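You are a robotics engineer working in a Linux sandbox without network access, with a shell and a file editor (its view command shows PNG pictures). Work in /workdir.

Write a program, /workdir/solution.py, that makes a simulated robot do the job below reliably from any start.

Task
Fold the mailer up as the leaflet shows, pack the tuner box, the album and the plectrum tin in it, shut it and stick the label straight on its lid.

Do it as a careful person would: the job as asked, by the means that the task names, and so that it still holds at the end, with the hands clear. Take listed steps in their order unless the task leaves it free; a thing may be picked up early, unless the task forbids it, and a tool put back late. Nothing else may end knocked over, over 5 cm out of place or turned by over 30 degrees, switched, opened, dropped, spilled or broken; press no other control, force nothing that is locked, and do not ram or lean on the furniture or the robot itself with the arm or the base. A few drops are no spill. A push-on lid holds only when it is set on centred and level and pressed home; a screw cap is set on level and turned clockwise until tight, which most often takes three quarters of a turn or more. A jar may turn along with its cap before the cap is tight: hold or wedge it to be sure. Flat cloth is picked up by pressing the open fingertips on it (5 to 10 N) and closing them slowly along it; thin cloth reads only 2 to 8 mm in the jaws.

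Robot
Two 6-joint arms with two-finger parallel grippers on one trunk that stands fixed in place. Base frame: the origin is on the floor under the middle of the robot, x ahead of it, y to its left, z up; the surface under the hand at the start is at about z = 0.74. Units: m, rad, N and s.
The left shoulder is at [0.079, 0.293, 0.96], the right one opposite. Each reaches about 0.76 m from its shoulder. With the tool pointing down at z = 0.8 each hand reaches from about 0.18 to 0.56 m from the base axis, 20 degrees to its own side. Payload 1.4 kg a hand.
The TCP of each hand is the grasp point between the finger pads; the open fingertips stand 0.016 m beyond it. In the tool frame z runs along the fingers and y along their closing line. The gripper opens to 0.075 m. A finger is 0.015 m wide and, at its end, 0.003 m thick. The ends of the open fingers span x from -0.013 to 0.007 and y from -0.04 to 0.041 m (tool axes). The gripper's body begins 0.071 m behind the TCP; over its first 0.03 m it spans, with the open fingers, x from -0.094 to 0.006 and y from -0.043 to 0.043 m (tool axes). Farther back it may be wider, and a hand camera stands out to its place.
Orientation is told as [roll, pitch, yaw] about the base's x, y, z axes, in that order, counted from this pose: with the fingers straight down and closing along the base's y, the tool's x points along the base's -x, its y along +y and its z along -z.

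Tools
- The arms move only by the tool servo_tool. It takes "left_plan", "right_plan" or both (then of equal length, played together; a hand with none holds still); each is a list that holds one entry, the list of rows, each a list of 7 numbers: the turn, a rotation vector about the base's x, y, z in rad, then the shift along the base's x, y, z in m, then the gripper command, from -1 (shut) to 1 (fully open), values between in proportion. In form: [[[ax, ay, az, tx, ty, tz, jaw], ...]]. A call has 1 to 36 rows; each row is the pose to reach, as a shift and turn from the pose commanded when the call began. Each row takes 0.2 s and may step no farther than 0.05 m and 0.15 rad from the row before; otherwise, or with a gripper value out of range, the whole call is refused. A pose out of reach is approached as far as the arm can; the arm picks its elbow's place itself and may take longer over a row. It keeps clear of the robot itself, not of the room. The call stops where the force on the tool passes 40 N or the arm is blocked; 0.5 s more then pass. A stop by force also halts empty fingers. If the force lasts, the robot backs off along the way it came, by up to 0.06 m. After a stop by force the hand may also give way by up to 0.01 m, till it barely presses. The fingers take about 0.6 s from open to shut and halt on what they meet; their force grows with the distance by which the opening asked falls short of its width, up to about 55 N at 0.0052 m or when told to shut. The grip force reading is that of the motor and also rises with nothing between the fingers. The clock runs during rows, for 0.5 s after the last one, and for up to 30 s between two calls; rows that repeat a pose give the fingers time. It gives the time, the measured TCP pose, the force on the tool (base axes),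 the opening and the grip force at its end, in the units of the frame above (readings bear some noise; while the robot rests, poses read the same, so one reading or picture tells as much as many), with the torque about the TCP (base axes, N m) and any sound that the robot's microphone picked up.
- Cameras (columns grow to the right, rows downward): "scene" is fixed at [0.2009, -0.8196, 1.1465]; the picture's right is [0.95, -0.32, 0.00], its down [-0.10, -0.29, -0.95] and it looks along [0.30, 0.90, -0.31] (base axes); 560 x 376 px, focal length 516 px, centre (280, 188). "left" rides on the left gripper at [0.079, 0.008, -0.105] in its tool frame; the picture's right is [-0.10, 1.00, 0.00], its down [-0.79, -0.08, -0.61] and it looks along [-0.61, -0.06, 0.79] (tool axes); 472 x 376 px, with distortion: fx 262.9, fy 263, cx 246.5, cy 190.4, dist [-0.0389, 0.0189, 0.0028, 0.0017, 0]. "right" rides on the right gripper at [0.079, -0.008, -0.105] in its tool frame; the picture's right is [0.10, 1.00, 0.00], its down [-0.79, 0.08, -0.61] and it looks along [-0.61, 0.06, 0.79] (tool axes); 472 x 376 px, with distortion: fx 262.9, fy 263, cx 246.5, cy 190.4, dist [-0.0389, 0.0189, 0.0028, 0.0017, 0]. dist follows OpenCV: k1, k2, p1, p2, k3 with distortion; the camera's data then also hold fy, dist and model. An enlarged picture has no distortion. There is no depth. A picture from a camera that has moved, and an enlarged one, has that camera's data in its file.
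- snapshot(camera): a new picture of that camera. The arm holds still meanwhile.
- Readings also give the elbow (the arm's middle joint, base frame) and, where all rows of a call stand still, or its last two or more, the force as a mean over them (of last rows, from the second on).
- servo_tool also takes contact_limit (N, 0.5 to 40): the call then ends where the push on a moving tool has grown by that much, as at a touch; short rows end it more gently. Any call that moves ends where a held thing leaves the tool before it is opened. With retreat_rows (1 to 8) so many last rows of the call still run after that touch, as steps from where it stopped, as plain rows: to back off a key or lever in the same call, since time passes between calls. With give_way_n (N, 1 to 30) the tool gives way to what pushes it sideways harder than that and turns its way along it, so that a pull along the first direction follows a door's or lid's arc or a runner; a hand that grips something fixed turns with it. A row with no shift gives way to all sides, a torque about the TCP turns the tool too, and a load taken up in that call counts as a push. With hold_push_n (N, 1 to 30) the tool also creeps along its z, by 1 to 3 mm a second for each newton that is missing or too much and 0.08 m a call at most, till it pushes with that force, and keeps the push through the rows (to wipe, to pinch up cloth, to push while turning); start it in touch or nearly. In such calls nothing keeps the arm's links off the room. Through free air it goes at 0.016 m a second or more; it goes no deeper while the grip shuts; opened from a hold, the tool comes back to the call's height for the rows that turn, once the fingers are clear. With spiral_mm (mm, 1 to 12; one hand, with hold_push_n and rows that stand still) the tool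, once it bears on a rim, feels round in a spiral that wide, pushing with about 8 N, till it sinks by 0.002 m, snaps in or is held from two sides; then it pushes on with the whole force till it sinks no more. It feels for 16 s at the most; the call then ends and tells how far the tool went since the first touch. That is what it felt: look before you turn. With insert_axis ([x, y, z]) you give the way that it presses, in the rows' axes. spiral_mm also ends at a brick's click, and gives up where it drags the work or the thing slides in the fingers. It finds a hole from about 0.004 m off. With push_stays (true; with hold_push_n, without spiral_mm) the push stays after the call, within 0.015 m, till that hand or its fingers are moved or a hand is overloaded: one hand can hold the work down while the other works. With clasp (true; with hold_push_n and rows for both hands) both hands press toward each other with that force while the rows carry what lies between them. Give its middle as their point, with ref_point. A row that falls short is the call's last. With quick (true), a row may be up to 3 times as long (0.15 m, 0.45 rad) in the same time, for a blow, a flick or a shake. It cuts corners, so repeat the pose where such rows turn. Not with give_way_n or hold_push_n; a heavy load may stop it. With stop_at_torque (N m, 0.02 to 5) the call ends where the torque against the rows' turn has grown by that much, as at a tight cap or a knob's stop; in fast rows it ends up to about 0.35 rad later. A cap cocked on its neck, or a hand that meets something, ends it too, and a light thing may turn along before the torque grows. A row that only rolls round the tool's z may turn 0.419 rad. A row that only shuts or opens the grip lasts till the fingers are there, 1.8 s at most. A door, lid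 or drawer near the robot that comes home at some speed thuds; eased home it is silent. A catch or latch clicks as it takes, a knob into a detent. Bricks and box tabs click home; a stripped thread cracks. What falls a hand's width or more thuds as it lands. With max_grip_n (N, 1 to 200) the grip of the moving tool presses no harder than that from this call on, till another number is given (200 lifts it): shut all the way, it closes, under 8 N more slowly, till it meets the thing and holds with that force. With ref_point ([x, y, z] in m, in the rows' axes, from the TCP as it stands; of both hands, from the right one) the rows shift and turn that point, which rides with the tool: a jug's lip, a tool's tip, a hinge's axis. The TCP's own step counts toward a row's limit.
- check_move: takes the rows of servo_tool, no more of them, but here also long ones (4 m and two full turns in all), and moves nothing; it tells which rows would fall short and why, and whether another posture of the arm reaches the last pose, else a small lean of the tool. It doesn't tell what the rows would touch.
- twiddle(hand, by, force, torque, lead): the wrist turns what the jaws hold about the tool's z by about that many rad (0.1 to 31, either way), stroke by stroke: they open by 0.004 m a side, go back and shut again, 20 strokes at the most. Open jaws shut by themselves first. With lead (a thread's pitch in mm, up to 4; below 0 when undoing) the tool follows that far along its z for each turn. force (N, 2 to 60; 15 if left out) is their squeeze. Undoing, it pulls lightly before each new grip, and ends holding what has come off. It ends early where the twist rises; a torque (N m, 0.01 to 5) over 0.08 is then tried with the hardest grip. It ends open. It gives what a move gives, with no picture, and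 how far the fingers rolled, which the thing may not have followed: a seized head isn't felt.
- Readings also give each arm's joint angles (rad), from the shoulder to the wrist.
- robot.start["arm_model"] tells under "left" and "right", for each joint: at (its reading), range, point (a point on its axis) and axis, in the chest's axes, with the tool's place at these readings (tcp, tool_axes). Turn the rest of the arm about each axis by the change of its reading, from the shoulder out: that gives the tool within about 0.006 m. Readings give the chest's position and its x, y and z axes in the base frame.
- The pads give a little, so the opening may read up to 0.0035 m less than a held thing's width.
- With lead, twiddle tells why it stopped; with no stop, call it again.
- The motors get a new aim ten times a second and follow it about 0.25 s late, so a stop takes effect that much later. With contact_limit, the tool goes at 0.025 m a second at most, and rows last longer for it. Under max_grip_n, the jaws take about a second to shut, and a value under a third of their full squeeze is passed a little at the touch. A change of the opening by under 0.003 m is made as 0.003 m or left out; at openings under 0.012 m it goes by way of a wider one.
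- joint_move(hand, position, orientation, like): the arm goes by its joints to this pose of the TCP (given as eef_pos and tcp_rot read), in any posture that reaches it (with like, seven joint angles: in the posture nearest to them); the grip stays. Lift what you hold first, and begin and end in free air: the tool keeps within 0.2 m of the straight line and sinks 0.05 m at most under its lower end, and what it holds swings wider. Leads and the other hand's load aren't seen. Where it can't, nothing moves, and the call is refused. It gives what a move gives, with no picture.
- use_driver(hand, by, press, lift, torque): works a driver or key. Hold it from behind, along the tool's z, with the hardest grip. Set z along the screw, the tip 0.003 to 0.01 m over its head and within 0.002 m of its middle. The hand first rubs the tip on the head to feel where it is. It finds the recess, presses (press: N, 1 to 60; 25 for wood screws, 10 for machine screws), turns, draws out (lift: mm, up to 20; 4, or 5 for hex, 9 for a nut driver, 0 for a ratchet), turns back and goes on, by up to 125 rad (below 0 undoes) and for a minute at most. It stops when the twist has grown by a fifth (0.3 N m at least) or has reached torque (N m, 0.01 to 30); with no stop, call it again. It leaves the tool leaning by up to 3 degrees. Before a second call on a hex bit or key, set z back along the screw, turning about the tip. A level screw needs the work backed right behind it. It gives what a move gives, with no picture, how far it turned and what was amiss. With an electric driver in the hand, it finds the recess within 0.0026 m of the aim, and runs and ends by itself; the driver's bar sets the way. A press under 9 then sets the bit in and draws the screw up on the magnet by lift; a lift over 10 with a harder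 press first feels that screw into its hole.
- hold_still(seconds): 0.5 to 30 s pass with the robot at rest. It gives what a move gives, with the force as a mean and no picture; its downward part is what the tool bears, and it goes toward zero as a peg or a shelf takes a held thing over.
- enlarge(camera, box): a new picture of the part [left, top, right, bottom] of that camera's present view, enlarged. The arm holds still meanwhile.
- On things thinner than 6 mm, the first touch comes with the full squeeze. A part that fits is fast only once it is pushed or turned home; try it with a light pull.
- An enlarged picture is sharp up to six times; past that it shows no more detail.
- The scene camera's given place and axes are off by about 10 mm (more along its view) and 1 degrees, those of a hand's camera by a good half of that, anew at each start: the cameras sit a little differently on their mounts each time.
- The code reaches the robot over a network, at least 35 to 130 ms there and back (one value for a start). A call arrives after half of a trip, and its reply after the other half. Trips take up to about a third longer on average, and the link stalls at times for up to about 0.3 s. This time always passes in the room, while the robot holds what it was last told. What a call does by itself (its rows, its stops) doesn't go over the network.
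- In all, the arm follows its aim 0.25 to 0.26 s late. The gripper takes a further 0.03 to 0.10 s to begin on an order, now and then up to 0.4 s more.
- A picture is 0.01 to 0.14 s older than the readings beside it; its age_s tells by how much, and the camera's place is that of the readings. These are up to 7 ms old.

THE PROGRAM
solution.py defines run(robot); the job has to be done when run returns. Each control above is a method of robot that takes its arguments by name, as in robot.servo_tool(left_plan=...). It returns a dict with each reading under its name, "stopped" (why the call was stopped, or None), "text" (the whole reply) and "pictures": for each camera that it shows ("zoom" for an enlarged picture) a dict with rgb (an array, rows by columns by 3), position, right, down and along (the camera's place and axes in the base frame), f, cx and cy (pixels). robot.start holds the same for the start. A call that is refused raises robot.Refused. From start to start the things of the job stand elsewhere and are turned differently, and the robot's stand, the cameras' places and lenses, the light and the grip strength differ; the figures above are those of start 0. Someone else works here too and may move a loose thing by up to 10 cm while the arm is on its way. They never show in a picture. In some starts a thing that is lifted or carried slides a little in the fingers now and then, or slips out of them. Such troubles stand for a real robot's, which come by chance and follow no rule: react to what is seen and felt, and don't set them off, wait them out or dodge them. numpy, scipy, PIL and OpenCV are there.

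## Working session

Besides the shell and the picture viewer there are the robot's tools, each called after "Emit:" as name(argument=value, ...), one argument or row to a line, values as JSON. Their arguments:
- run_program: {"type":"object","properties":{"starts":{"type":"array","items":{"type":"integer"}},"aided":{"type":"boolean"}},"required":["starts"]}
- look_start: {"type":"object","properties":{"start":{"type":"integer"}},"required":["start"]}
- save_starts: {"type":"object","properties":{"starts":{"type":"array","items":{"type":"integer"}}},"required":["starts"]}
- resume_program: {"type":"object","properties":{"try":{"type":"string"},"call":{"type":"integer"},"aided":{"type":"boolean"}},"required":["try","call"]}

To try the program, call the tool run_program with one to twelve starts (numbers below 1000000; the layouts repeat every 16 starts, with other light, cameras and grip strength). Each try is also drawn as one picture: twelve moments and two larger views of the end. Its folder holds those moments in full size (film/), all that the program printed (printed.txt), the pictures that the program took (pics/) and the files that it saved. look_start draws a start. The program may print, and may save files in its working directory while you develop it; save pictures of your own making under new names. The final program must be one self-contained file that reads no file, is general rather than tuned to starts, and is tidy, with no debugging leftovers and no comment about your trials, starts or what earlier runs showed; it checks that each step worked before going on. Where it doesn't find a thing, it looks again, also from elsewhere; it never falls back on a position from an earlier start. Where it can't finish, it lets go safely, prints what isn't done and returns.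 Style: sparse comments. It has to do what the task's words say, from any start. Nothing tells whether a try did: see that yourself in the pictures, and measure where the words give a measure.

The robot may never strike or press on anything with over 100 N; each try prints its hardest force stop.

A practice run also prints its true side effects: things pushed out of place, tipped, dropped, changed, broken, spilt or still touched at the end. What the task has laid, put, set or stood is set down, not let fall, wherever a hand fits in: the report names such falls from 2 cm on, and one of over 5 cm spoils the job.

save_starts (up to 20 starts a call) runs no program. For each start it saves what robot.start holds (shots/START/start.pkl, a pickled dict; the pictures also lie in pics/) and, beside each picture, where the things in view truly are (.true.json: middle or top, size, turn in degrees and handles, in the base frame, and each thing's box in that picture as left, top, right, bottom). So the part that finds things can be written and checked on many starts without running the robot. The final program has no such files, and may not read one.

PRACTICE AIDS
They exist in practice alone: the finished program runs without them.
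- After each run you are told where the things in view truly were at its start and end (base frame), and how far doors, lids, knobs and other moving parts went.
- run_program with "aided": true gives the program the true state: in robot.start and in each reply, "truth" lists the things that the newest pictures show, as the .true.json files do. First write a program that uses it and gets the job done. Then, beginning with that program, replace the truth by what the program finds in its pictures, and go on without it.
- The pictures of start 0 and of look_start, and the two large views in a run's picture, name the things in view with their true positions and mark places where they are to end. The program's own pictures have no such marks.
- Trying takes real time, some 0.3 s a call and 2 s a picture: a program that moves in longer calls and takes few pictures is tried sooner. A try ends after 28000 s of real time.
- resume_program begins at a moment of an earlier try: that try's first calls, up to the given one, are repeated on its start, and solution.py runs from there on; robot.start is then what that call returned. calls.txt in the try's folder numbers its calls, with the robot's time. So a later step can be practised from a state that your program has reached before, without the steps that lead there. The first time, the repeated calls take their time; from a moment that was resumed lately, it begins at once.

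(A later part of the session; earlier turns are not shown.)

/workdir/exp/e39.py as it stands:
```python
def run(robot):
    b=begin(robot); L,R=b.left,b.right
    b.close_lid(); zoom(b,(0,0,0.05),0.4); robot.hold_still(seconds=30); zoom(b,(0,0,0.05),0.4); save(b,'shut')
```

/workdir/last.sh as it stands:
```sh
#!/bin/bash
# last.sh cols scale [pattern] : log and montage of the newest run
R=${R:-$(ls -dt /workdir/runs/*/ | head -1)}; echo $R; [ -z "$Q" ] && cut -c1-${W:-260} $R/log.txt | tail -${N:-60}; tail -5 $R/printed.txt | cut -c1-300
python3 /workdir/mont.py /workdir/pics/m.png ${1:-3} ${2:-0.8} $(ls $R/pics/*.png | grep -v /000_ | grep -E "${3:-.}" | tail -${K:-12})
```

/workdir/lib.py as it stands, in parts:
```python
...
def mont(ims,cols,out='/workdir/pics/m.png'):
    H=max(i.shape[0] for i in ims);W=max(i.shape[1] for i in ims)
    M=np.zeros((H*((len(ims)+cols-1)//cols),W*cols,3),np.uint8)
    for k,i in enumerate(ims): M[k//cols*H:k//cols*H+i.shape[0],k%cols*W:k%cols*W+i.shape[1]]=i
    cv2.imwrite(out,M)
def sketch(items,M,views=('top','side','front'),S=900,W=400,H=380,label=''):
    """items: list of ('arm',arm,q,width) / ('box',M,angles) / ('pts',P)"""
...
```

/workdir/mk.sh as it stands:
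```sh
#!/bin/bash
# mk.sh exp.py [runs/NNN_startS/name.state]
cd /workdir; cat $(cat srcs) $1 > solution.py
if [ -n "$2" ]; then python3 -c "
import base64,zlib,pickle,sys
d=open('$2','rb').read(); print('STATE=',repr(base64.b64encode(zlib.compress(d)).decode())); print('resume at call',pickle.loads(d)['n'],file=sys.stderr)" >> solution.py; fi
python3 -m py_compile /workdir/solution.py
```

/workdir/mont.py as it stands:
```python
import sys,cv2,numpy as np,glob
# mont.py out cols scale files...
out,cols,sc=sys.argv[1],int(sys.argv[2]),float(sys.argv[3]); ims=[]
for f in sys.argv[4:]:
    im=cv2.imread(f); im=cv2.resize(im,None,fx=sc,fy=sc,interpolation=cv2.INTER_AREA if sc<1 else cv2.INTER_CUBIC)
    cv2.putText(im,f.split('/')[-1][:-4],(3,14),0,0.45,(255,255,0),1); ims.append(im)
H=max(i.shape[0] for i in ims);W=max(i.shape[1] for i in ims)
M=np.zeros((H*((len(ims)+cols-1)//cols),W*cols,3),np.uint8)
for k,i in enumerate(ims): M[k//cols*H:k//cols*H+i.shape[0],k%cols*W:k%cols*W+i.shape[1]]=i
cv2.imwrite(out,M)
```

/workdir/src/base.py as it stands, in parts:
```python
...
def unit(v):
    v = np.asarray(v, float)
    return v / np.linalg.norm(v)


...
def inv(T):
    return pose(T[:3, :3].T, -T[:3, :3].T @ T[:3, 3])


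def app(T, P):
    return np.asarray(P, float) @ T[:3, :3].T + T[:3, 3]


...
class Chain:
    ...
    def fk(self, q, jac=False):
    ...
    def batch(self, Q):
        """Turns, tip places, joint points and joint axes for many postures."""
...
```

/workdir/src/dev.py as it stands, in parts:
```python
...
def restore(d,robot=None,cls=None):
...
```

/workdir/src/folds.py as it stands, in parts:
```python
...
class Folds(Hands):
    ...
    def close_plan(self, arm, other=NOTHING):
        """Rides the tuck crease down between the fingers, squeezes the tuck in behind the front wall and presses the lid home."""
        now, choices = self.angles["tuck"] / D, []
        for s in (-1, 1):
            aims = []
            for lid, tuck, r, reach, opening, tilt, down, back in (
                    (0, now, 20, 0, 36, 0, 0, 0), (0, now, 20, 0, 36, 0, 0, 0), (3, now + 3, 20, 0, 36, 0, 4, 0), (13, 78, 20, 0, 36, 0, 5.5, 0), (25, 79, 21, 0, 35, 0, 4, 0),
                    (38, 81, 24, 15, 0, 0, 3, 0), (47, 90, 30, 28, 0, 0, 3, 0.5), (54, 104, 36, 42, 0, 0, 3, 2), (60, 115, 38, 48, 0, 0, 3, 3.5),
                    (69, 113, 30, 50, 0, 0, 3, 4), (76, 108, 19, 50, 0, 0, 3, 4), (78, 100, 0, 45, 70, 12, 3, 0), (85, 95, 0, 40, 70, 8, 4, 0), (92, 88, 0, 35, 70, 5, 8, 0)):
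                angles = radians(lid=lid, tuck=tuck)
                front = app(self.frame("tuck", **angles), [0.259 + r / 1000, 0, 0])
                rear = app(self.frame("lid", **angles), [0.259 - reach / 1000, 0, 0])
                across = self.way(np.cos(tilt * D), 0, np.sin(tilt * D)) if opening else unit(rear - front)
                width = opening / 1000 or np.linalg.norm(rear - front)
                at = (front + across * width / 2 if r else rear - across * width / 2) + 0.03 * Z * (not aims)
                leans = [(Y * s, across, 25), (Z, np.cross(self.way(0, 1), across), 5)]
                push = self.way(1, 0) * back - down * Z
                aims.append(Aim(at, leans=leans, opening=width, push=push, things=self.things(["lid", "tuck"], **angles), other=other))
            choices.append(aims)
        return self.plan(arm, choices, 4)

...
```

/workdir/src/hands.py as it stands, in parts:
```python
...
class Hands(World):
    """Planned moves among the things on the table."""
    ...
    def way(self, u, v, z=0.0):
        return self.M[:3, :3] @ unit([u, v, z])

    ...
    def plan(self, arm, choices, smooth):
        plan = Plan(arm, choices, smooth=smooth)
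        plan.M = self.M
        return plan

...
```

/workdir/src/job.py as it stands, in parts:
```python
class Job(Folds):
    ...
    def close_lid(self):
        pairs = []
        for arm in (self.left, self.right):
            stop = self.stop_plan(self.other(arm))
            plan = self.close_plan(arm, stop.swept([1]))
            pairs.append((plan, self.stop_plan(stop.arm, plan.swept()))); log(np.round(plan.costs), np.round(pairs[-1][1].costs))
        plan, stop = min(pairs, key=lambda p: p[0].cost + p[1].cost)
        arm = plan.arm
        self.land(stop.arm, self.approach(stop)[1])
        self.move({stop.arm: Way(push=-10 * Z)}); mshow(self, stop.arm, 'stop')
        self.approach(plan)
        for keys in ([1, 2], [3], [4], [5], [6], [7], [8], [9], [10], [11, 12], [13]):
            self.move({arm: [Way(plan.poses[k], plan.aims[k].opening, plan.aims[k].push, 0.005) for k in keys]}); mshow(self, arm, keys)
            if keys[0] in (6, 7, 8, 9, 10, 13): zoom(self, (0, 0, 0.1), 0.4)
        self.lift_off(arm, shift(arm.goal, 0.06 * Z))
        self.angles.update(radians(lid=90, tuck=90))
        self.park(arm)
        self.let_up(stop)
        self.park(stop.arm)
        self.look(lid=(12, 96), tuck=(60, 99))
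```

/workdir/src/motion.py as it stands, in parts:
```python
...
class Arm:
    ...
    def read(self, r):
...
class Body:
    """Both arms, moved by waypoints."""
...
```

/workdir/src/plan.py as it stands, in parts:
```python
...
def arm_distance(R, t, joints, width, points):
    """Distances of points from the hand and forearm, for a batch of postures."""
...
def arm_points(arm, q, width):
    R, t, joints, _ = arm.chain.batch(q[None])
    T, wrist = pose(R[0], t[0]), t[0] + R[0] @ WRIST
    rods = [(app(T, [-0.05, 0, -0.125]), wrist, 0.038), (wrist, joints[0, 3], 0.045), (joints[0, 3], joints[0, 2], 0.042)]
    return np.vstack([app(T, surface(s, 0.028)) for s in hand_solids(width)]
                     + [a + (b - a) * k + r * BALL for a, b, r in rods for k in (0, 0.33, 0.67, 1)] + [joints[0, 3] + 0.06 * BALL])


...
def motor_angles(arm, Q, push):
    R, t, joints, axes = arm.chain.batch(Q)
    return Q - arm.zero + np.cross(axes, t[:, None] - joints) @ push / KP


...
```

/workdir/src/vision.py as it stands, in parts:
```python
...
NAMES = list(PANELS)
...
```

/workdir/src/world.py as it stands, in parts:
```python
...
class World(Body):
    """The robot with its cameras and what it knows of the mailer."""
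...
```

View /workdir/pics/m.png

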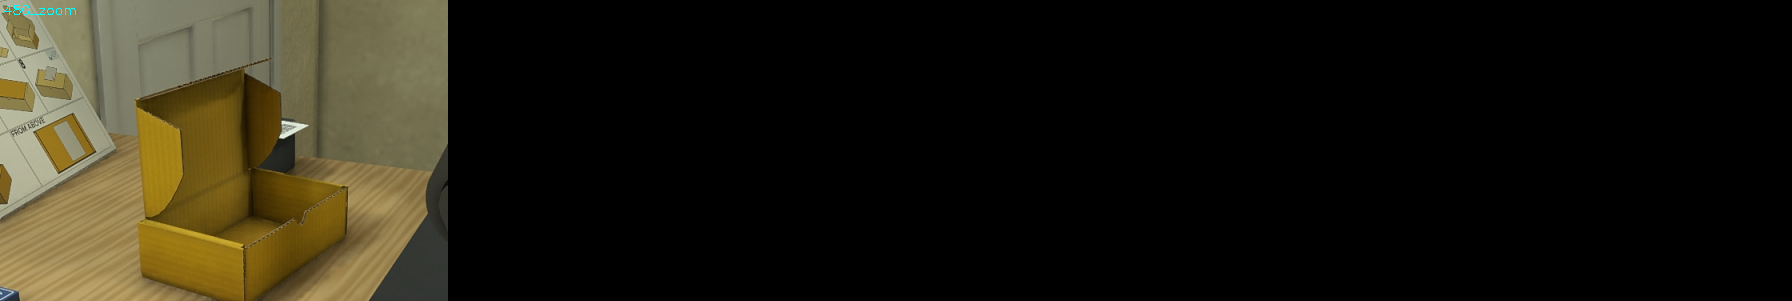

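```bash
cd /workdir; sed -i 's/stop.swept(\[1\])/stop.swept(slice(1, 2))/' src/job.py
cat > dry.py <<'E'
"""dry.py exp.py state : runs the program with a perfect, blind robot"""
from lib import *
class Fake:
    n=0; time=0; truth=[]; start={}
    class Refused(Exception): pass
    def hold_still(s,**k): return {}
    def check_move(s,**k): return {'text':''}
TRACK=[]
def _fsend(b,rows,**o):
    for h,p in rows.items():
        a=b.arms[h]; a.cmd=a.reported=p[-1][0]; a.q=a.q_goal; a.at=a.goal; a.width=max(p[-1][1],getattr(b,'fake_width',0.0025)); a.force=-a.push
    b.robot.time+=0.2*len(p)+0.7; b.clicks+=1
    TRACK.append((b.left.q,b.left.width,b.right.q,b.right.width,b.M,dict(b.angles)))
    return True
Body.send=_fsend
class FakeFit:
    share=0.8; support=dict.fromkeys(NAMES,0.8); doubt=dict.fromkeys(NAMES,0.01)
World.look=lambda b,*a,**k:FakeFit
Hands.sight=lambda b,arm:b.M
def zoom(*a,**k): pass
def tshow(*a,**k): pass
def mshow(*a,**k): pass
def save(*a,**k): pass
_log=log
def log(*a):
    if a and a[0]=='   travel' and a[3]>0.008: return
    _log(*a)
if __name__=='__main__':
    exec(open(sys.argv[1]).read())
    def begin(robot):
        b=restore(pickle.load(open(sys.argv[2],'rb'))); b.robot=robot; return b
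    t=time.time(); r=Fake(); run(r); print('dry ok: cpu %.0f s, robot %.0f s'%(time.time()-t,r.time))
E
python3 dry.py exp/e39.py runs/064_start3/wings.state && ./mk.sh exp/e39.py runs/064_start3/wings.state
```

```text
[4. 2. 1. 0. 0. 1. 2. 2. 3. 3. 3. 3. 3. 3.] [0. 0.]
[6. 4. 3. 2. 1. 1. 2. 2. 1. 1. 1. 0. 0. 0.] [1. 2.]
   travel left 14 0.012
0 stop l goal [77.1 20.3 -3.7] at [77.1 20.3 -3.7] rot [0. 0. 0.] F [ 0.  0. 10.] w 0.0025 {}
   travel right 12 0.022
0 [1, 2] r goal [ 68.8  -0.  201.3] at [ 68.8  -0.  201.3] rot [0. 0. 0.] F [0. 0. 4.] w 0.036 {}
0 [3] r goal [ 45.1  -0.  194.1] at [ 45.1  -0.  194.1] rot [0. 0. 0.] F [0.  0.  5.5] w 0.036 {}
0 [4] r goal [ 17.6  -0.  181.8] at [ 17.6  -0.  181.8] rot [0. 0. 0.] F [0. 0. 4.] w 0.035 {}
0 [5] r goal [-10.9  -0.  160.1] at [-10.9  -0.  160.1] rot [0. 0. 0.] F [0. 0. 3.] w 0.0321401368320969 {}
0 [6] r goal [-21.4  -0.1 138. ] at [-21.4  -0.1 138. ] rot [0. 0. 0.] F [-0.5  0.   3. ] w 0.04315669125408011 {}Traceback (most recent call last):
  File "/workdir/dry.py", line 32, in <module>
    t=time.time(); r=Fake(); run(r); print('dry ok: cpu %.0f s, robot %.0f s'%(time.time()-t,r.time))
                             ~~~^^^
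  File "<string>", line 3, in run
  File "<string>", line 214, in close_lid
  File "<string>", line 79, in zoom
  File "<string>", line 56, in zoom
  File "<string>", line 116, in _picture
  File "<string>", line 21, in picture
AttributeError: 'Fake' object has no attribute 'enlarge'
```

```bash
cd /workdir; sed -i "s/^from lib import \*/exec(open('\/workdir\/lib.py').read())/" dry.py; python3 dry.py exp/e39.py runs/064_start3/wings.state && ./mk.sh exp/e39.py runs/064_start3/wings.state
```

```text
Traceback (most recent call last):
  File "/workdir/dry.py", line 32, in <module>
    t=time.time(); r=Fake(); run(r); print('dry ok: cpu %.0f s, robot %.0f s'%(time.time()-t,r.time))
                             ~~~^^^
  File "<string>", line 3, in run
  File "<string>", line 206, in close_lid
  File "/workdir/dry.py", line 26, in log
    if a and a[0]=='   travel' and a[3]>0.008: return
             ^^^^^^^^^^^^^^^^^
ValueError: The truth value of an array with more than one element is ambiguous. Use a.any() or a.all()
```

Emit:
resume_program(
  try="064_start3",
  call=422,
  aided=true,
)

```text
start 3: the program crashed; ended at 918 s after 0 calls; force stops 0; side effects: none; picture: runs/068_start3/film.png
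truly, at the start (base frame, m): mailer middle [0.364, -0.008, 0.741], turned -90.0 degrees; tuner box middle [0.432, 0.293, 0.749], turned 22.0 degrees; mailer inside top [0.368, -0.008, 0.743], turned -90.0 degrees; album middle [0.573, 0.24, 0.748], turned 86.0 degrees; plectrum tin middle [0.256, 0.31, 0.748], turned -111.0 degrees; label middle [0.484, -0.266, 0.815], turned -97.0 degrees; mailer front wall middle [0.266, -0.007, 0.741], turned to 0.0 degrees (shut 90.0, open 0.0); mailer right front ear middle [0.266, -0.142, 0.741], turned to -0.0 degrees (shut 90.0, open 0.0); mailer left inner wall middle [0.365, 0.201, 0.741], turned to 0.0 degrees (shut 90.0, open 0.0); mailer right outer wall middle [0.362, -0.148, 0.741], turned to 0.0 degrees (shut 90.0, open 0.0); mailer left wall top middle [0.365, 0.167, 0.741], turned to 0.0 degrees (shut 90.0, open 0.0); mailer right wall top middle [0.362, -0.183, 0.741], turned to 0.0 degrees (shut 90.0, open 0.0); mailer left outer wall middle [0.365, 0.132, 0.741], turned to 0.0 degrees (shut 90.0, open 0.0); mailer left front ear middle [0.268, 0.128, 0.741], turned to -0.0 degrees (shut 90.0, open 0.0); mailer right inner wall middle [0.362, -0.217, 0.741], turned to 0.0 degrees (shut 90.0, open 0.0); mailer back wall middle [0.462, -0.009, 0.741], turned to -0.0 degrees (shut 90.0, open 0.0)
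truly, at the end (base frame, m): mailer middle [0.384, 0.001, 0.741], turned -100.0 degrees; tuner box middle [0.432, 0.293, 0.749], turned 22.0 degrees; mailer inside top [0.388, 0.0, 0.743], turned -100.0 degrees; album middle [0.573, 0.24, 0.748], turned 86.0 degrees; plectrum tin middle [0.256, 0.31, 0.748], turned -111.0 degrees; label middle [0.484, -0.266, 0.815], turned -97.0 degrees; mailer right lid wing middle [0.412, -0.101, 0.872], turned to 94.3 degrees (shut 90.0, open 0.0); mailer tuck flap middle [0.428, -0.007, 0.944], turned to 71.6 degrees (shut 90.0, open 0.0); mailer left lid wing middle [0.446, 0.087, 0.872], turned to 92.9 degrees (shut 90.0, open 0.0); mailer right wall top middle [0.366, -0.103, 0.805], turned to 80.2 degrees (shut 90.0, open 0.0); mailer left wall top middle [0.402, 0.104, 0.805], turned to 80.1 degrees (shut 90.0, open 0.0); mailer lid middle [0.452, -0.011, 0.869], turned to -1.3 degrees (shut 90.0, open 0.0); mailer left front ear middle [0.366, 0.111, 0.772], turned to 89.6 degrees (shut 90.0, open 0.0); mailer right outer wall middle [0.365, -0.106, 0.773], turned to 89.6 degrees (shut 90.0, open 0.0); mailer right inner wall middle [0.366, -0.099, 0.775], turned to 99.0 degrees (shut 90.0, open 0.0); mailer left outer wall middle [0.403, 0.108, 0.773], turned to 89.6 degrees (shut 90.0, open 0.0)
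truly, parts that move: mailer front wall turns from 90 (shut) to 0 (open) degrees: 0 at the start, 0 to 0 on the way, 0 at the end; mailer right front ear turns from 90 (shut) to 0 (open) degrees: -0 at the start, -0 to -0 on the way, -0 at the end; mailer left inner wall turns from 90 (shut) to 0 (open) degrees: 0 at the start, 0 to 0 on the way, 0 at the end; mailer right outer wall turns from 90 (shut) to 0 (open) degrees: 0 at the start, 0 to 89.6 on the way, 89.6 at the end; mailer left wall top turns from 90 (shut) to 0 (open) degrees: 0 at the start, 0 to 80.1 on the way, 80.1 at the end; mailer right wall top turns from 90 (shut) to 0 (open) degrees: 0 at the start, 0 to 80.2 on the way, 80.2 at the end; mailer left outer wall turns from 90 (shut) to 0 (open) degrees: 0 at the start, 0 to 89.6 on the way, 89.6 at the end; mailer left front ear turns from 90 (shut) to 0 (open) degrees: -0 at the start, -0 to 89.6 on the way, 89.6 at the end
Traceback (most recent call last):
  File "solution.py", line 1842, in run
    b.close_lid(); zoom(b,(0,0,0.05),0.4); robot.hold_still(seconds=30); zoom(b,(0,0,0.05),0.4); save(b,'shut')
    ~~~~~~~~~~~^^
  File "solution.py", line 1697, in close_lid
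    plan = self.close_plan(arm, stop.swept([1]))
                                ~~~~~~~~~~^^^^^
  File "solution.py", line 907, in swept
    for q, a in zip(self.Q[which], self.aims[which])])
                                   ~~~~~~~~~^^^^^^^
TypeError: list indices must be integers or slices, not list
```

```bash
cd /workdir; N=90 W=230 K=12 ./last.sh 4 0.8 zoom | grep -v travel
```

```text
/workdir/runs/068_start3/
                                ~~~~~~~~~~^^^^^
  File "solution.py", line 907, in swept
    for q, a in zip(self.Q[which], self.aims[which])])
                                   ~~~~~~~~~^^^^^^^
TypeError: list indices must be integers or slices, not listcut: /workdir/runs/068_start3//log.txt: No such file or directory
```

View /workdir/pics/m.png

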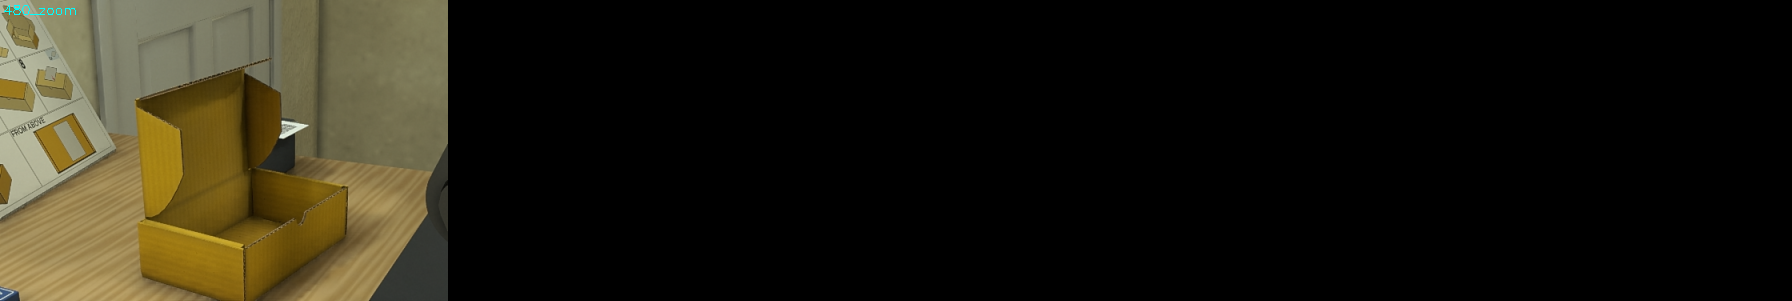

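```bash
cd /workdir; sed -i "s/if a and a\[0\]=='   travel'/if a and str(a[0])=='   travel'/" dry.py; python3 dry.py exp/e39.py runs/064_start3/wings.state; ./mk.sh exp/e39.py runs/064_start3/wings.state
```

```text
[4. 2. 1. 0. 0. 1. 2. 2. 3. 3. 3. 3. 3. 3.] [0. 0.]
[6. 4. 3. 2. 1. 1. 2. 2. 1. 1. 1. 0. 0. 0.] [1. 2.]
dry ok: cpu 8 s, robot 52 sresume at call 422
```

Emit:
resume_program(
  try="064_start3",
  call=422,
  aided=true,
)

```text
start 3: the program ran to its end; ended at 1013 s after 42 calls; force stops 0; side effects: none; picture: runs/069_start3/film.png
truly, at the start (base frame, m): mailer middle [0.364, -0.008, 0.741], turned -90.0 degrees; tuner box middle [0.432, 0.293, 0.749], turned 22.0 degrees; mailer inside top [0.368, -0.008, 0.743], turned -90.0 degrees; album middle [0.573, 0.24, 0.748], turned 86.0 degrees; plectrum tin middle [0.256, 0.31, 0.748], turned -111.0 degrees; label middle [0.484, -0.266, 0.815], turned -97.0 degrees; mailer front wall middle [0.266, -0.007, 0.741], turned to 0.0 degrees (shut 90.0, open 0.0); mailer right front ear middle [0.266, -0.142, 0.741], turned to -0.0 degrees (shut 90.0, open 0.0); mailer left inner wall middle [0.365, 0.201, 0.741], turned to 0.0 degrees (shut 90.0, open 0.0); mailer right outer wall middle [0.362, -0.148, 0.741], turned to 0.0 degrees (shut 90.0, open 0.0); mailer left wall top middle [0.365, 0.167, 0.741], turned to 0.0 degrees (shut 90.0, open 0.0); mailer right wall top middle [0.362, -0.183, 0.741], turned to 0.0 degrees (shut 90.0, open 0.0); mailer left outer wall middle [0.365, 0.132, 0.741], turned to 0.0 degrees (shut 90.0, open 0.0); mailer left front ear middle [0.268, 0.128, 0.741], turned to -0.0 degrees (shut 90.0, open 0.0); mailer right inner wall middle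 [0.362, -0.217, 0.741], turned to 0.0 degrees (shut 90.0, open 0.0); mailer back wall middle [0.462, -0.009, 0.741], turned to -0.0 degrees (shut 90.0, open 0.0)
truly, at the end (base frame, m): mailer middle [0.374, 0.004, 0.741], turned -96.0 degrees; tuner box middle [0.432, 0.293, 0.749], turned 22.0 degrees; album middle [0.573, 0.24, 0.748], turned 86.0 degrees; plectrum tin middle [0.256, 0.31, 0.748], turned -111.0 degrees; mailer tuck flap middle [0.349, 0.007, 0.912], turned to 71.5 degrees (shut 90.0, open 0.0); mailer right lid wing middle [0.376, -0.092, 0.851], turned to 94.1 degrees (shut 90.0, open 0.0); mailer left lid wing middle [0.397, 0.098, 0.851], turned to 92.8 degrees (shut 90.0, open 0.0); mailer right wall top middle [0.363, -0.1, 0.805], turned to 80.3 degrees (shut 90.0, open 0.0); mailer left wall top middle [0.386, 0.109, 0.805], turned to 80.1 degrees (shut 90.0, open 0.0); mailer lid middle [0.408, 0.001, 0.861], turned to 28.3 degrees (shut 90.0, open 0.0); mailer right outer wall middle [0.363, -0.104, 0.773], turned to 89.6 degrees (shut 90.0, open 0.0); mailer left front ear middle [0.349, 0.113, 0.772], turned to 89.6 degrees (shut 90.0, open 0.0); mailer right inner wall middle [0.363, -0.097, 0.775], turned to 99.0 degrees (shut 90.0, open 0.0); mailer left outer wall middle [0.386, 0.112, 0.773], turned to 89.6 degrees (shut 90.0, open 0.0); mailer left inner wall middle [0.386, 0.105, 0.775], turned to 99.2 degrees (shut 90.0, open 0.0); mailer right back ear middle [0.399, -0.104, 0.771], turned to 89.6 degrees (shut 90.0, open 0.0)
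truly, parts that move: mailer front wall turns from 90 (shut) to 0 (open) degrees: 0 at the start, 0 to 89.4 on the way, 89.4 at the end; mailer right front ear turns from 90 (shut) to 0 (open) degrees: -0 at the start, -0 to -0 on the way, -0 at the end; mailer left inner wall turns from 90 (shut) to 0 (open) degrees: 0 at the start, 0 to 99.2 on the way, 99.2 at the end; mailer right outer wall turns from 90 (shut) to 0 (open) degrees: 0 at the start, 0 to 89.6 on the way, 89.6 at the end; mailer left wall top turns from 90 (shut) to 0 (open) degrees: 0 at the start, 0 to 80.1 on the way, 80.1 at the end; mailer right wall top turns from 90 (shut) to 0 (open) degrees: 0 at the start, 0 to 80.3 on the way, 80.3 at the end; mailer left outer wall turns from 90 (shut) to 0 (open) degrees: 0 at the start, 0 to 89.6 on the way, 89.6 at the end; mailer left front ear turns from 90 (shut) to 0 (open) degrees: -0 at the start, -0 to 89.6 on the way, 89.6 at the end
```

```bash
cd /workdir; N=90 W=230 K=12 ./last.sh 4 0.8 zoom | grep -v travel
```

```text
/workdir/runs/069_start3/
[4. 2. 1. 0. 0. 1. 2. 2. 3. 3. 3. 3. 3. 3.] [0. 0.]
[6. 4. 3. 2. 1. 1. 2. 2. 1. 1. 1. 0. 0. 0.] [1. 2.]
   sight left 0.31 [-3.1  3.3 -1.4]
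432 stop l goal [78.1 19.9 -2.7] at [80.8 19.3 -0.8] rot [-0.2 -0.3  0.3] F [ 0.6 -0.8  9.1] w 0.0 {'back': 89.6, 'inner_l': 99.2, 'outer_l': 89.6, 'top_l': 80.1, 'fear_l': 89.6, 'wing_l': 92.9, 'bear_r': 89.6, 'front': 89.1, 'inn
   sight right 0.75 [-1.7  1.7  1.7]
436 [1, 2] r goal [ 68.7   0.2 203. ] at [ 66.5  -1.3 200.2] rot [-0.3  0.6 -0.2] F [-1.3 -1.2  1.2] w 0.036 {'tuck': 82.3, 'lid': 2.0, 'wing_r': 94.2}
437 [3] r goal [ 44.9   0.2 195.8] at [ 43.9  -0.4 192.3] rot [-0.   0.6 -0.1] F [ 0.8 -0.3  4.5] w 0.036 {'tuck': 89.4, 'back': 91.2, 'lid': 9.5}
438 [4] r goal [ 17.4   0.2 183.5] at [ 20.2  -1.4 178.5] rot [-0.2 -0.2 -0.6] F [2.4 2.2 3.6] w 0.0356 {'tuck': 96.6, 'lid': 20.9}
439 [5] r goal [-11.1   0.2 161.8] at [ -7.4  -1.8 161.7] rot [-0.1 -0.8 -0.5] F [2.  3.4 3.6] w 0.0331 {'tuck': 91.5, 'lid': 30.9, 'top_r': 80.2}
440 [6] r goal [-21.5   0.1 139.7] at [-24.5  -3.5 140.2] rot [-0.4  0.1 -0.3] F [1.2 2.4 4.7] w 0.0418 {'tuck': 88.7, 'lid': 43.0}
    441  {} ([0.379, 0.001, 0.741], -99.0, 0)
442 [7] r goal [-22.7   0.2 118.8] at [-22.5  -5.  118.3] rot [-0.6 -0.6 -0.8] F [-0.5  2.4  3.1] w 0.0515 {'tuck': 99.3, 'lid': 51.0}
    443  {} ([0.384, 0.0, 0.741], -99.0, 0)
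  !! call 444 right hand out of reach, approached as far as the arm can: row 2 (row 2: the arm would meet the other arm; short by 0.015 m and 0.052 rad)
444 [8] r goal [-22.   -4.3 114.9] at [-22.   -4.3 114.9] rot [0. 0. 0.] F [-1.1  1.6  3.1] w 0.049 {'tuck': 106.3, 'lid': 52.6}
    445  {} ([0.384, 0.0, 0.741], -99.0, 0)
  !! call 446 right hand out of reach, approached as far as the arm can: row 1 (row 1: the arm would meet the other arm; short by 0.013 m and 0.017 rad)
446 [9] r goal [-22.6  -4.9 114.2] at [-22.6  -4.9 114.2] rot [0. 0. 0.] F [-1.7  1.1  2.8] w 0.049 {}
    447  {} ([0.384, 0.0, 0.741], -99.0, 0)
  !! call 448 right hand out of reach, approached as far as the arm can: row 1 (row 1: the arm would meet the other arm; short by 0.022 m and 0.087 rad)
448 [10] r goal [-21.6  -4.7 114.8] at [-21.6  -4.7 114.8] rot [0. 0. 0.] F [-0.5  0.6  4.3] w 0.049 {}
    449  {} ([0.384, 0.0, 0.741], -99.0, 0)
  !! call 450 right hand out of reach, approached as far as the arm can: row 1 (row 1: the arm would meet the other arm; short by 0.015 m and 0.07 rad)
450 [11, 12] r goal [-19.5  -4.2 115.4] at [-19.5  -4.2 115.4] rot [0. 0. 0.] F [-1.5  0.9  2.7] w 0.0518 {'tuck': 105.1}
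  !! call 451 right hand out of reach, approached as far as the arm can: row 1 (row 1: the arm would meet the other arm; short by 0.015 m and 0.07 rad)
451 [13] r goal [-16.   -3.7 117.1] at [-16.   -3.7 117.1] rot [0. 0. 0.] F [-0.2  0.2  2.5] w 0.0698 {'tuck': 98.8, 'lid': 49.5}
    452  {} ([0.384, 0.0, 0.741], -99.0, 0)
  look 461 3 share 0.71 moved [-5. -1.] 2.9 err [1.  1.9] 0.2 lid 28/28.3(0.8) tuck 74/71.5(0.7) fear_l 84/89.6(0.3) wing_r 99/94.1(0.6)
    462  {'tuck': 71.5, 'lid': 28.3, 'outer_r': 89.6} ([0.374, 0.004, 0.741], -96.0, 0)
    463  {} ([0.374, 0.004, 0.741], -96.0, 0)
== saved shut call 463 t 980.9
```

View /workdir/pics/m.png

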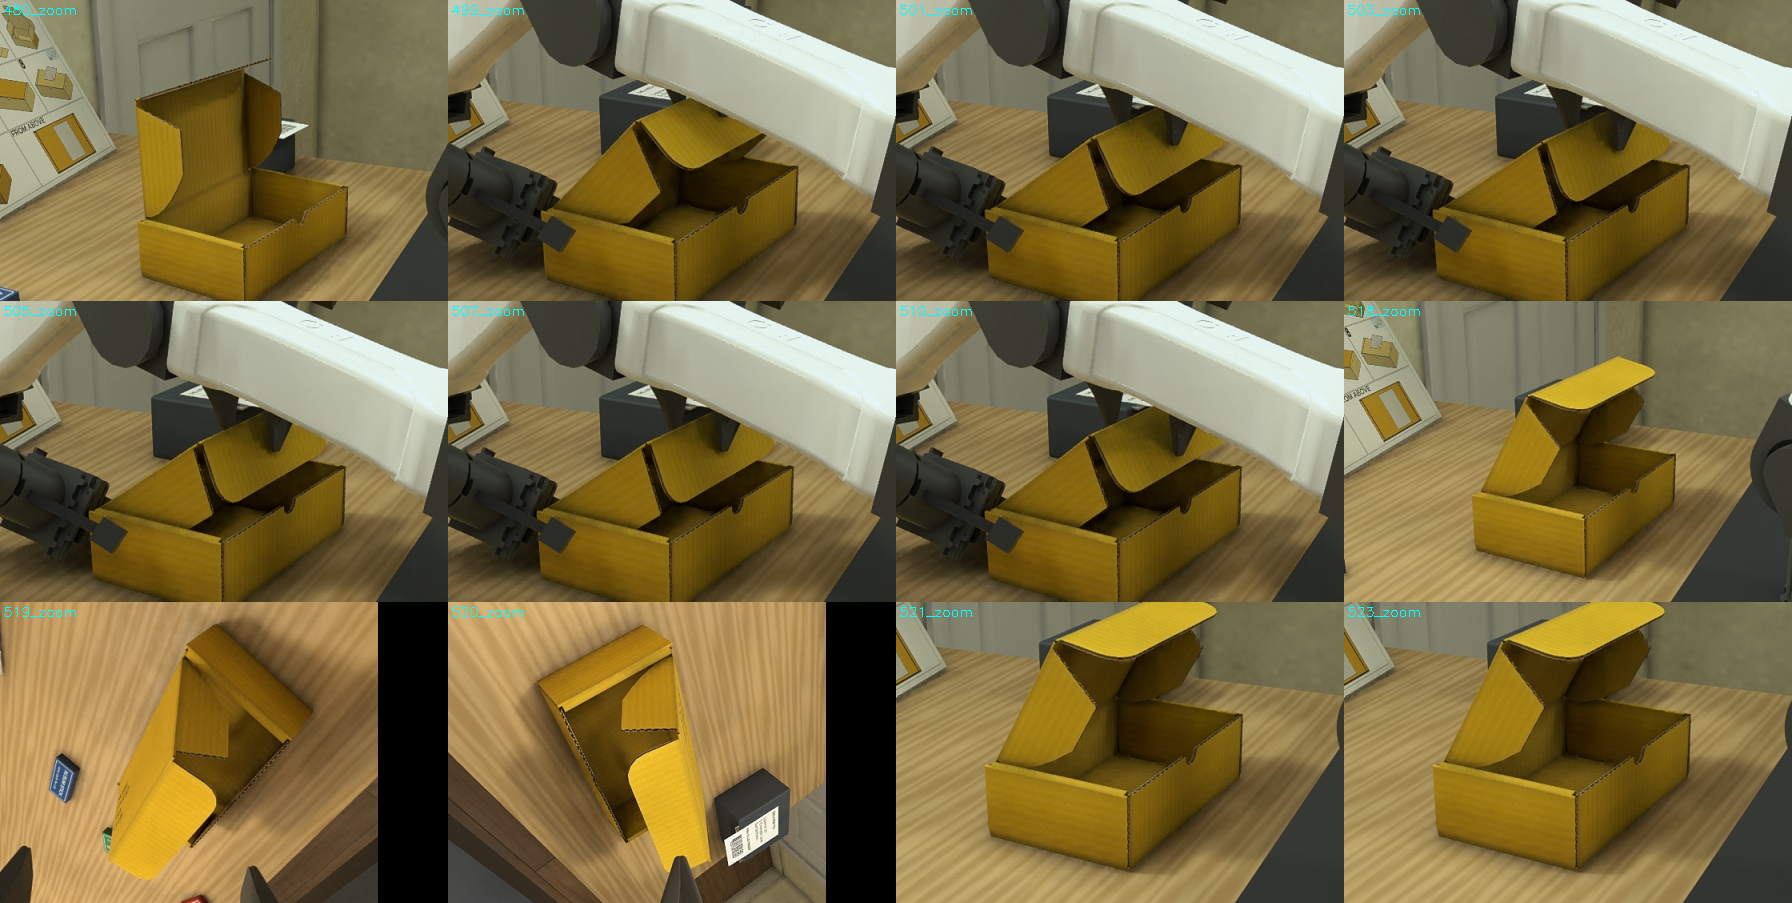

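```bash
cd /workdir; grep -E '^(432|444) ' runs/069_start3/trace.txt | sed 's/{.*//'; grep -E '^(436|443) ' runs/065_start3/trace.txt | sed 's/{.*//'; cat > t1.py <<'E'
from lib import *
import re
b=restore(pickle.load(open('runs/064_start3/wings.state','rb'))); L,R=b.left,b.right
def q(run,n,h):
    for l in open(f'runs/{run}_start3/trace.txt'):
        if l.startswith(f'{n} {h} '): return np.array(re.search(r' q \[([^]]*)\]',l)[1].split(),float)*D
ims=[]
for run,nl,nr in (('069',432,444),('065',436,443)):
    ql,qr=q(run,nl,'l'),q(run,nr,'r')
    ml=motor_angles(L,ql[None],-10*Z)[0]; mr=motor_angles(R,qr[None],-3*Z)[0]
    P=arm_points(L,ml,0); d=arm_distance(*R.chain.batch(mr[None])[:3],0.05,P)[0]; k=d.argmin(); print(d[k],app(inv(b.M),P[k]),app(inv(R.chain.fk(mr)),P[k]),app(inv(L.chain.fk(ml)),P[k]))
    ims+=sketch([('box',b.M,{**b.angles,'lid':0.9}),('arm',L,ml,0.0),('arm',R,mr,0.05)],b.M,S=800,W=500,H=450)
mont(ims,3)
E
python3 t1.py
```

```text
432 l goal [78.1 19.9 -2.7] at [80.8 19.3 -0.8] cmd [ 78.4  40.7 -54.3] push [  0.   0. -10.] F [ 0.6 -0.8  9.1] w 0.0 q [18.8 74.5 55.  49.1 35.8  0.8] 
444 r goal [-22.   -4.3 114.9] at [-22.   -4.3 114.9] cmd [ -1.9  11.2 115.4] push [0. 0. 0.] F [-1.1  1.6  3.1] w 0.049 q [ 51.7  28.1  94.6  41.7  93.2 -29.7] 
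436 l goal [78.7 21.5 -1.5] at [82.  22.4 -0.4] cmd [ 75.8  41.  -55.8] push [  0.   0. -10.] F [ 3.  -0.5  9.6] w 0.0 q [17.1 71.8 65.2 33.9 30.3 10. ] 
443 r goal [-21.8  -3.8 139.8] at [-21.8  -3.8 139.8] cmd [ -9.5  15.  142.6] push [0. 0. 0.] F [1.6 2.3 2.9] w 0.0436 q [ 49.2  42.7  65.   71.1  89.9 -30.2] 
0.05139230361148372 [-0.    0.15  0.23] [-0.17 -0.04 -0.09] [ 0.08 -0.15 -0.26]
0.04832631715238436 [0.03 0.16 0.21] [-0.16 -0.04 -0.07] [ 0.04 -0.13 -0.26]
```

View /workdir/pics/m.png

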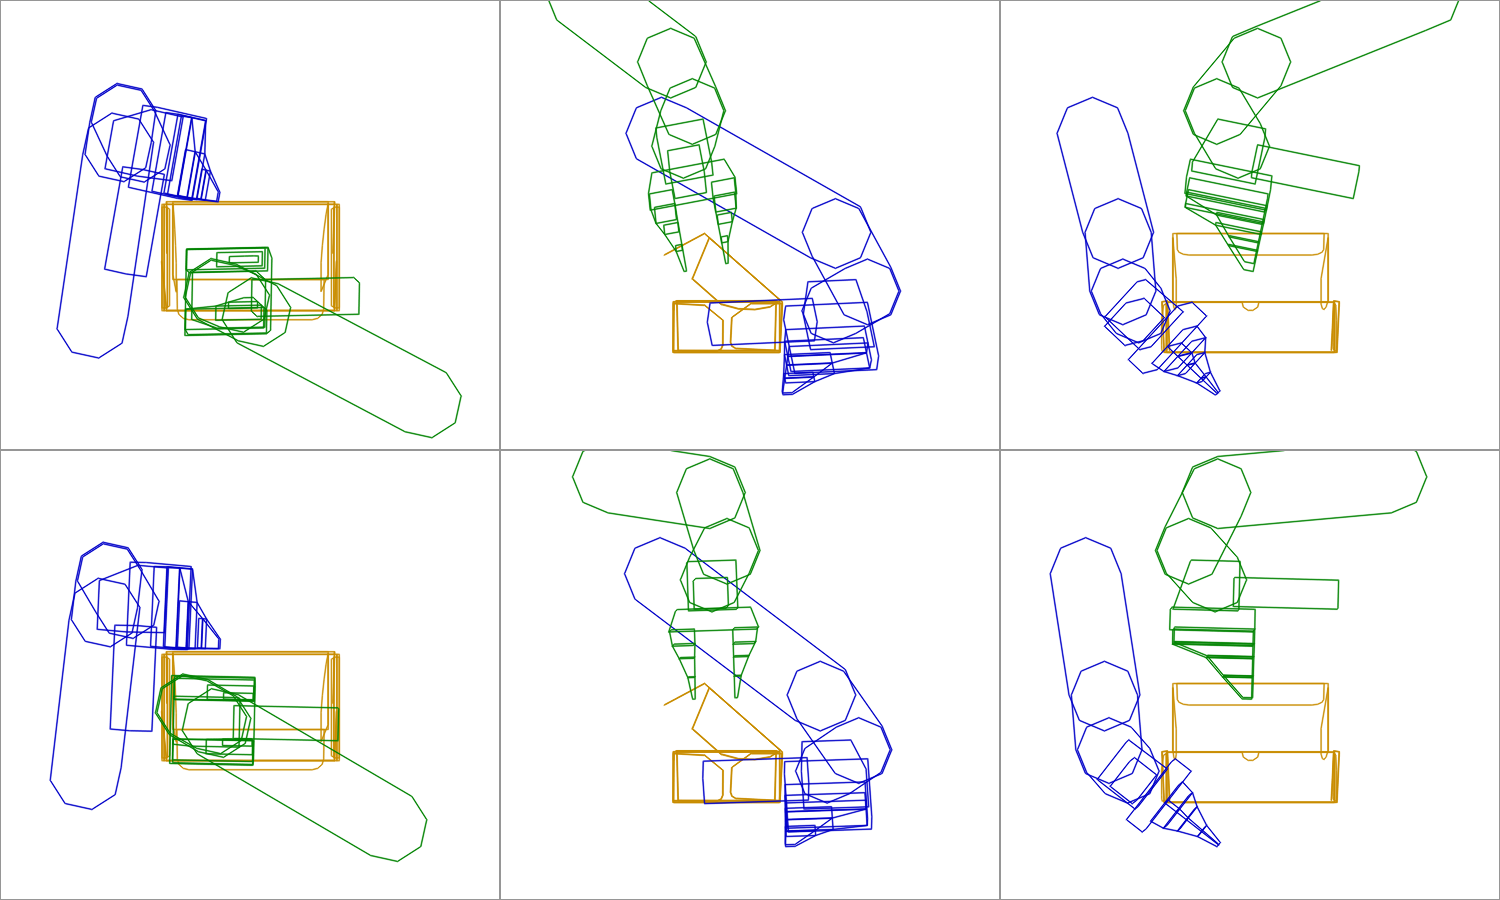

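```bash
cd /workdir; python3 - <<'E'
s=open('src/plan.py').read()
s=s.replace("(joints[0, 3], joints[0, 2], 0.042)]","(joints[0, 3], joints[0, 2], 0.06)]")
s=s.replace("for a, b, r in rods for k in (0, 0.33, 0.67, 1)]","for a, b, r in rods for k in np.linspace(0, 1, int(np.linalg.norm(b - a) / 0.04) + 2)]")
open('src/plan.py','w').write(s)
s=open('src/folds.py').read()
s=s.replace("leans = [(Y * s, across, 25), (Z, np.cross(self.way(0, 1), across), 5)]","leans = [(Y * s, across, 25), (Z, unit(np.cross(self.way(0, 1), across) - 0.45 * self.way(0, arm.side)), 5)]")
open('src/folds.py','w').write(s)
E
python3 dry.py exp/e39.py runs/064_start3/wings.state; ./mk.sh exp/e39.py runs/064_start3/wings.state
```

```text
[0. 0. 0. 0. 0. 0. 0. 0. 0. 0. 0. 0. 0. 0.] [0. 0.]
[0. 0. 0. 0. 0. 0. 0. 0. 0. 0. 0. 0. 0. 0.] [1. 2.]
dry ok: cpu 6 s, robot 65 sresume at call 422
```

Emit:
resume_program(
  try="064_start3",
  call=422,
  aided=true,
)

```text
start 3: the program ran to its end; ended at 1026 s after 43 calls; force stops 0; side effects: none; picture: runs/070_start3/film.png
truly, at the start (base frame, m): mailer middle [0.364, -0.008, 0.741], turned -90.0 degrees; tuner box middle [0.432, 0.293, 0.749], turned 22.0 degrees; mailer inside top [0.368, -0.008, 0.743], turned -90.0 degrees; album middle [0.573, 0.24, 0.748], turned 86.0 degrees; plectrum tin middle [0.256, 0.31, 0.748], turned -111.0 degrees; label middle [0.484, -0.266, 0.815], turned -97.0 degrees; mailer front wall middle [0.266, -0.007, 0.741], turned to 0.0 degrees (shut 90.0, open 0.0); mailer right front ear middle [0.266, -0.142, 0.741], turned to -0.0 degrees (shut 90.0, open 0.0); mailer left inner wall middle [0.365, 0.201, 0.741], turned to 0.0 degrees (shut 90.0, open 0.0); mailer right outer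 wall middle [0.362, -0.148, 0.741], turned to 0.0 degrees (shut 90.0, open 0.0); mailer left wall top middle [0.365, 0.167, 0.741], turned to 0.0 degrees (shut 90.0, open 0.0); mailer right wall top middle [0.362, -0.183, 0.741], turned to 0.0 degrees (shut 90.0, open 0.0); mailer left outer wall middle [0.365, 0.132, 0.741], turned to 0.0 degrees (shut 90.0, open 0.0); mailer left front ear middle [0.268, 0.128, 0.741], turned to -0.0 degrees (shut 90.0, open 0.0); mailer right inner wall middle [0.362, -0.217, 0.741], turned to 0.0 degrees (shut 90.0, open 0.0); mailer back wall middle [0.462, -0.009, 0.741], turned to -0.0 degrees (shut 90.0, open 0.0)
truly, at the end (base frame, m): mailer middle [0.37, 0.002, 0.741], turned -101.0 degrees; tuner box middle [0.432, 0.293, 0.749], turned 22.0 degrees; album middle [0.573, 0.24, 0.748], turned 86.0 degrees; plectrum tin middle [0.256, 0.31, 0.748], turned -111.0 degrees; label middle [0.484, -0.266, 0.815], turned -97.0 degrees; mailer right wall top middle [0.35, -0.101, 0.805], turned to 80.3 degrees (shut 90.0, open 0.0); mailer left wall top middle [0.39, 0.105, 0.805], turned to 80.1 degrees (shut 90.0, open 0.0); mailer right lid wing middle [0.349, -0.091, 0.786], turned to 94.2 degrees (shut 90.0, open 0.0); mailer right outer wall middle [0.35, -0.104, 0.773], turned to 89.6 degrees (shut 90.0, open 0.0); mailer right inner wall middle [0.351, -0.097, 0.775], turned to 99.0 degrees (shut 90.0, open 0.0); mailer left lid wing middle [0.386, 0.097, 0.786], turned to 92.9 degrees (shut 90.0, open 0.0); mailer left outer wall middle [0.391, 0.109, 0.773], turned to 89.6 degrees (shut 90.0, open 0.0); mailer left inner wall middle [0.39, 0.102, 0.775], turned to 99.2 degrees (shut 90.0, open 0.0); mailer lid middle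 [0.371, 0.002, 0.809], turned to 84.6 degrees (shut 90.0, open 0.0); mailer tuck flap middle [0.308, 0.014, 0.786], turned to 94.6 degrees (shut 90.0, open 0.0); label feeder middle [0.51, -0.269, 0.777], turned -97.0 degrees
truly, parts that move: mailer front wall turns from 90 (shut) to 0 (open) degrees: 0 at the start, 0 to 89.4 on the way, 89.2 at the end; mailer right front ear turns from 90 (shut) to 0 (open) degrees: -0 at the start, -0 to -0 on the way, -0 at the end; mailer left inner wall turns from 90 (shut) to 0 (open) degrees: 0 at the start, 0 to 99.2 on the way, 99.2 at the end; mailer right outer wall turns from 90 (shut) to 0 (open) degrees: 0 at the start, 0 to 89.6 on the way, 89.6 at the end; mailer left wall top turns from 90 (shut) to 0 (open) degrees: 0 at the start, 0 to 80.1 on the way, 80.1 at the end; mailer right wall top turns from 90 (shut) to 0 (open) degrees: 0 at the start, 0 to 80.3 on the way, 80.3 at the end; mailer left outer wall turns from 90 (shut) to 0 (open) degrees: 0 at the start, 0 to 89.6 on the way, 89.6 at the end; mailer left front ear turns from 90 (shut) to 0 (open) degrees: -0 at the start, -0 to 89.6 on the way, 89.6 at the end
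```

```bash
cd /workdir; N=90 W=230 K=12 ./last.sh 4 0.8 zoom | grep -v travel
```

```text
/workdir/runs/070_start3/
[0. 0. 0. 0. 0. 0. 0. 0. 0. 0. 0. 0. 0. 0.] [0. 0.]
[0. 0. 0. 0. 0. 0. 0. 0. 0. 0. 0. 0. 0. 0.] [1. 2.]
   sight right 0.59 [1.8 1.3 0.9]
432 stop r goal [ 73.5 -22.    1.2] at [ 75.1 -20.9   3.3] rot [ 0.8 -0.   0. ] F [ 3.9  0.9 12.6] w 0.0 {'back': 89.5, 'bear_r': 89.6, 'inner_r': 99.0, 'outer_r': 89.6, 'top_r': 80.2, 'lid': -1.1, 'wing_r': 94.3, 'front': 89.1, '
   sight left 0.79 [ 0.6 -5.6 -0.2]
436 [1, 2] l goal [ 69.   -0.1 201.1] at [ 66.4   2.7 195.1] rot [0.3 1.8 0.6] F [3.9 0.1 4.3] w 0.0356 {'tuck': 86.4, 'lid': 2.8, 'wing_l': 92.9}
437 [3] l goal [ 45.2  -0.1 193.9] at [ 41.    2.7 187.4] rot [0.6 1.9 0.6] F [3.1 0.1 4.4] w 0.0356 {'tuck': 92.6, 'back': 91.2, 'lid': 11.6}
438 [4] l goal [ 17.8  -0.1 181.6] at [ 17.1   3.3 176.5] rot [0.4 0.9 0.8] F [ 1.9 -1.1  3.6] w 0.0356 {'lid': 22.7}
439 [5] l goal [-10.8  -0.1 159.8] at [-13.5   3.  155.9] rot [0.3 1.  0.5] F [3.1 0.6 3.2] w 0.0328 {'tuck': 88.8, 'lid': 34.2, 'top_l': 80.1}
440 [6] l goal [-21.3  -0.1 137.8] at [-26.8   2.5 136.5] rot [0.3 1.4 0.1] F [1.  0.6 2.8] w 0.0414 {'tuck': 89.7, 'lid': 44.0}
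    441  {} ([0.384, 0.001, 0.741], -100.0, 0)
442 [7] l goal [-22.3  -0.1 116.9] at [-25.3   3.5 113.8] rot [0.3 1.1 0.5] F [ 1.  -0.8  3.4] w 0.0515 {'tuck': 108.6, 'lid': 50.6}
    443  {} ([0.384, 0.001, 0.741], -100.0, 0)
444 [8] l goal [-21.6  -0.1 103.4] at [-26.2   4.9 100. ] rot [0.5 1.7 0.7] F [-1.4 -0.4  2.3] w 0.049 {'tuck': 118.1, 'lid': 58.3}
    445  {'tuck': 119.0} ([0.385, 0.001, 0.742], -100.0, 0)
446 [9] l goal [-26.3  -0.1  92.3] at [-21.9   3.8  92.6] rot [ 0.3 -0.3  0.9] F [-4.8  0.8  5.5] w 0.049 {'tuck': 125.4, 'lid': 63.0}
    447  {} ([0.384, 0.0, 0.743], -100.0, 2)
448 [10] l goal [-30.5  -0.1  85.8] at [-12.3   1.9  93.4] rot [-0.2 -3.6  1.3] F [-5.4  1.9  5.1] w 0.049 {'lid': 71.5}
    449  {} ([0.385, -0.001, 0.754], -100.0, 11)
450 [11, 12] l goal [-53.2  -0.1  73.1] at [-42.3   2.9  71.9] rot [ 0.8 -2.   1.1] F [-1.1  0.8  3.7] w 0.0702 {'lid': 78.3, 'tuck': 98.9, 'fear_l': 89.6}
451 [13] l goal [-59.5  -0.1  64.1] at [-47.    1.8  67.8] rot [ 0.1 -2.   1.2] F [ 0.5  1.6 10.7] w 0.0698 {'lid': 84.1, 'tuck': 94.9}
    452  {} ([0.372, 0.004, 0.741], -101.0, 0)
  look 462 3 share 0.81 moved [-15.   1.] -0.5 err [1.6 1. ] 0.6 lid 86/84.6(0.7) tuck 88/None(0.5) fear_l 84/89.6(0.4) wing_r 100/94.2(0.8)
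    463  {} ([0.37, 0.002, 0.741], -101.0, 0)
    464  {} ([0.37, 0.002, 0.741], -101.0, 0)
== saved shut call 464 t 994.3
```

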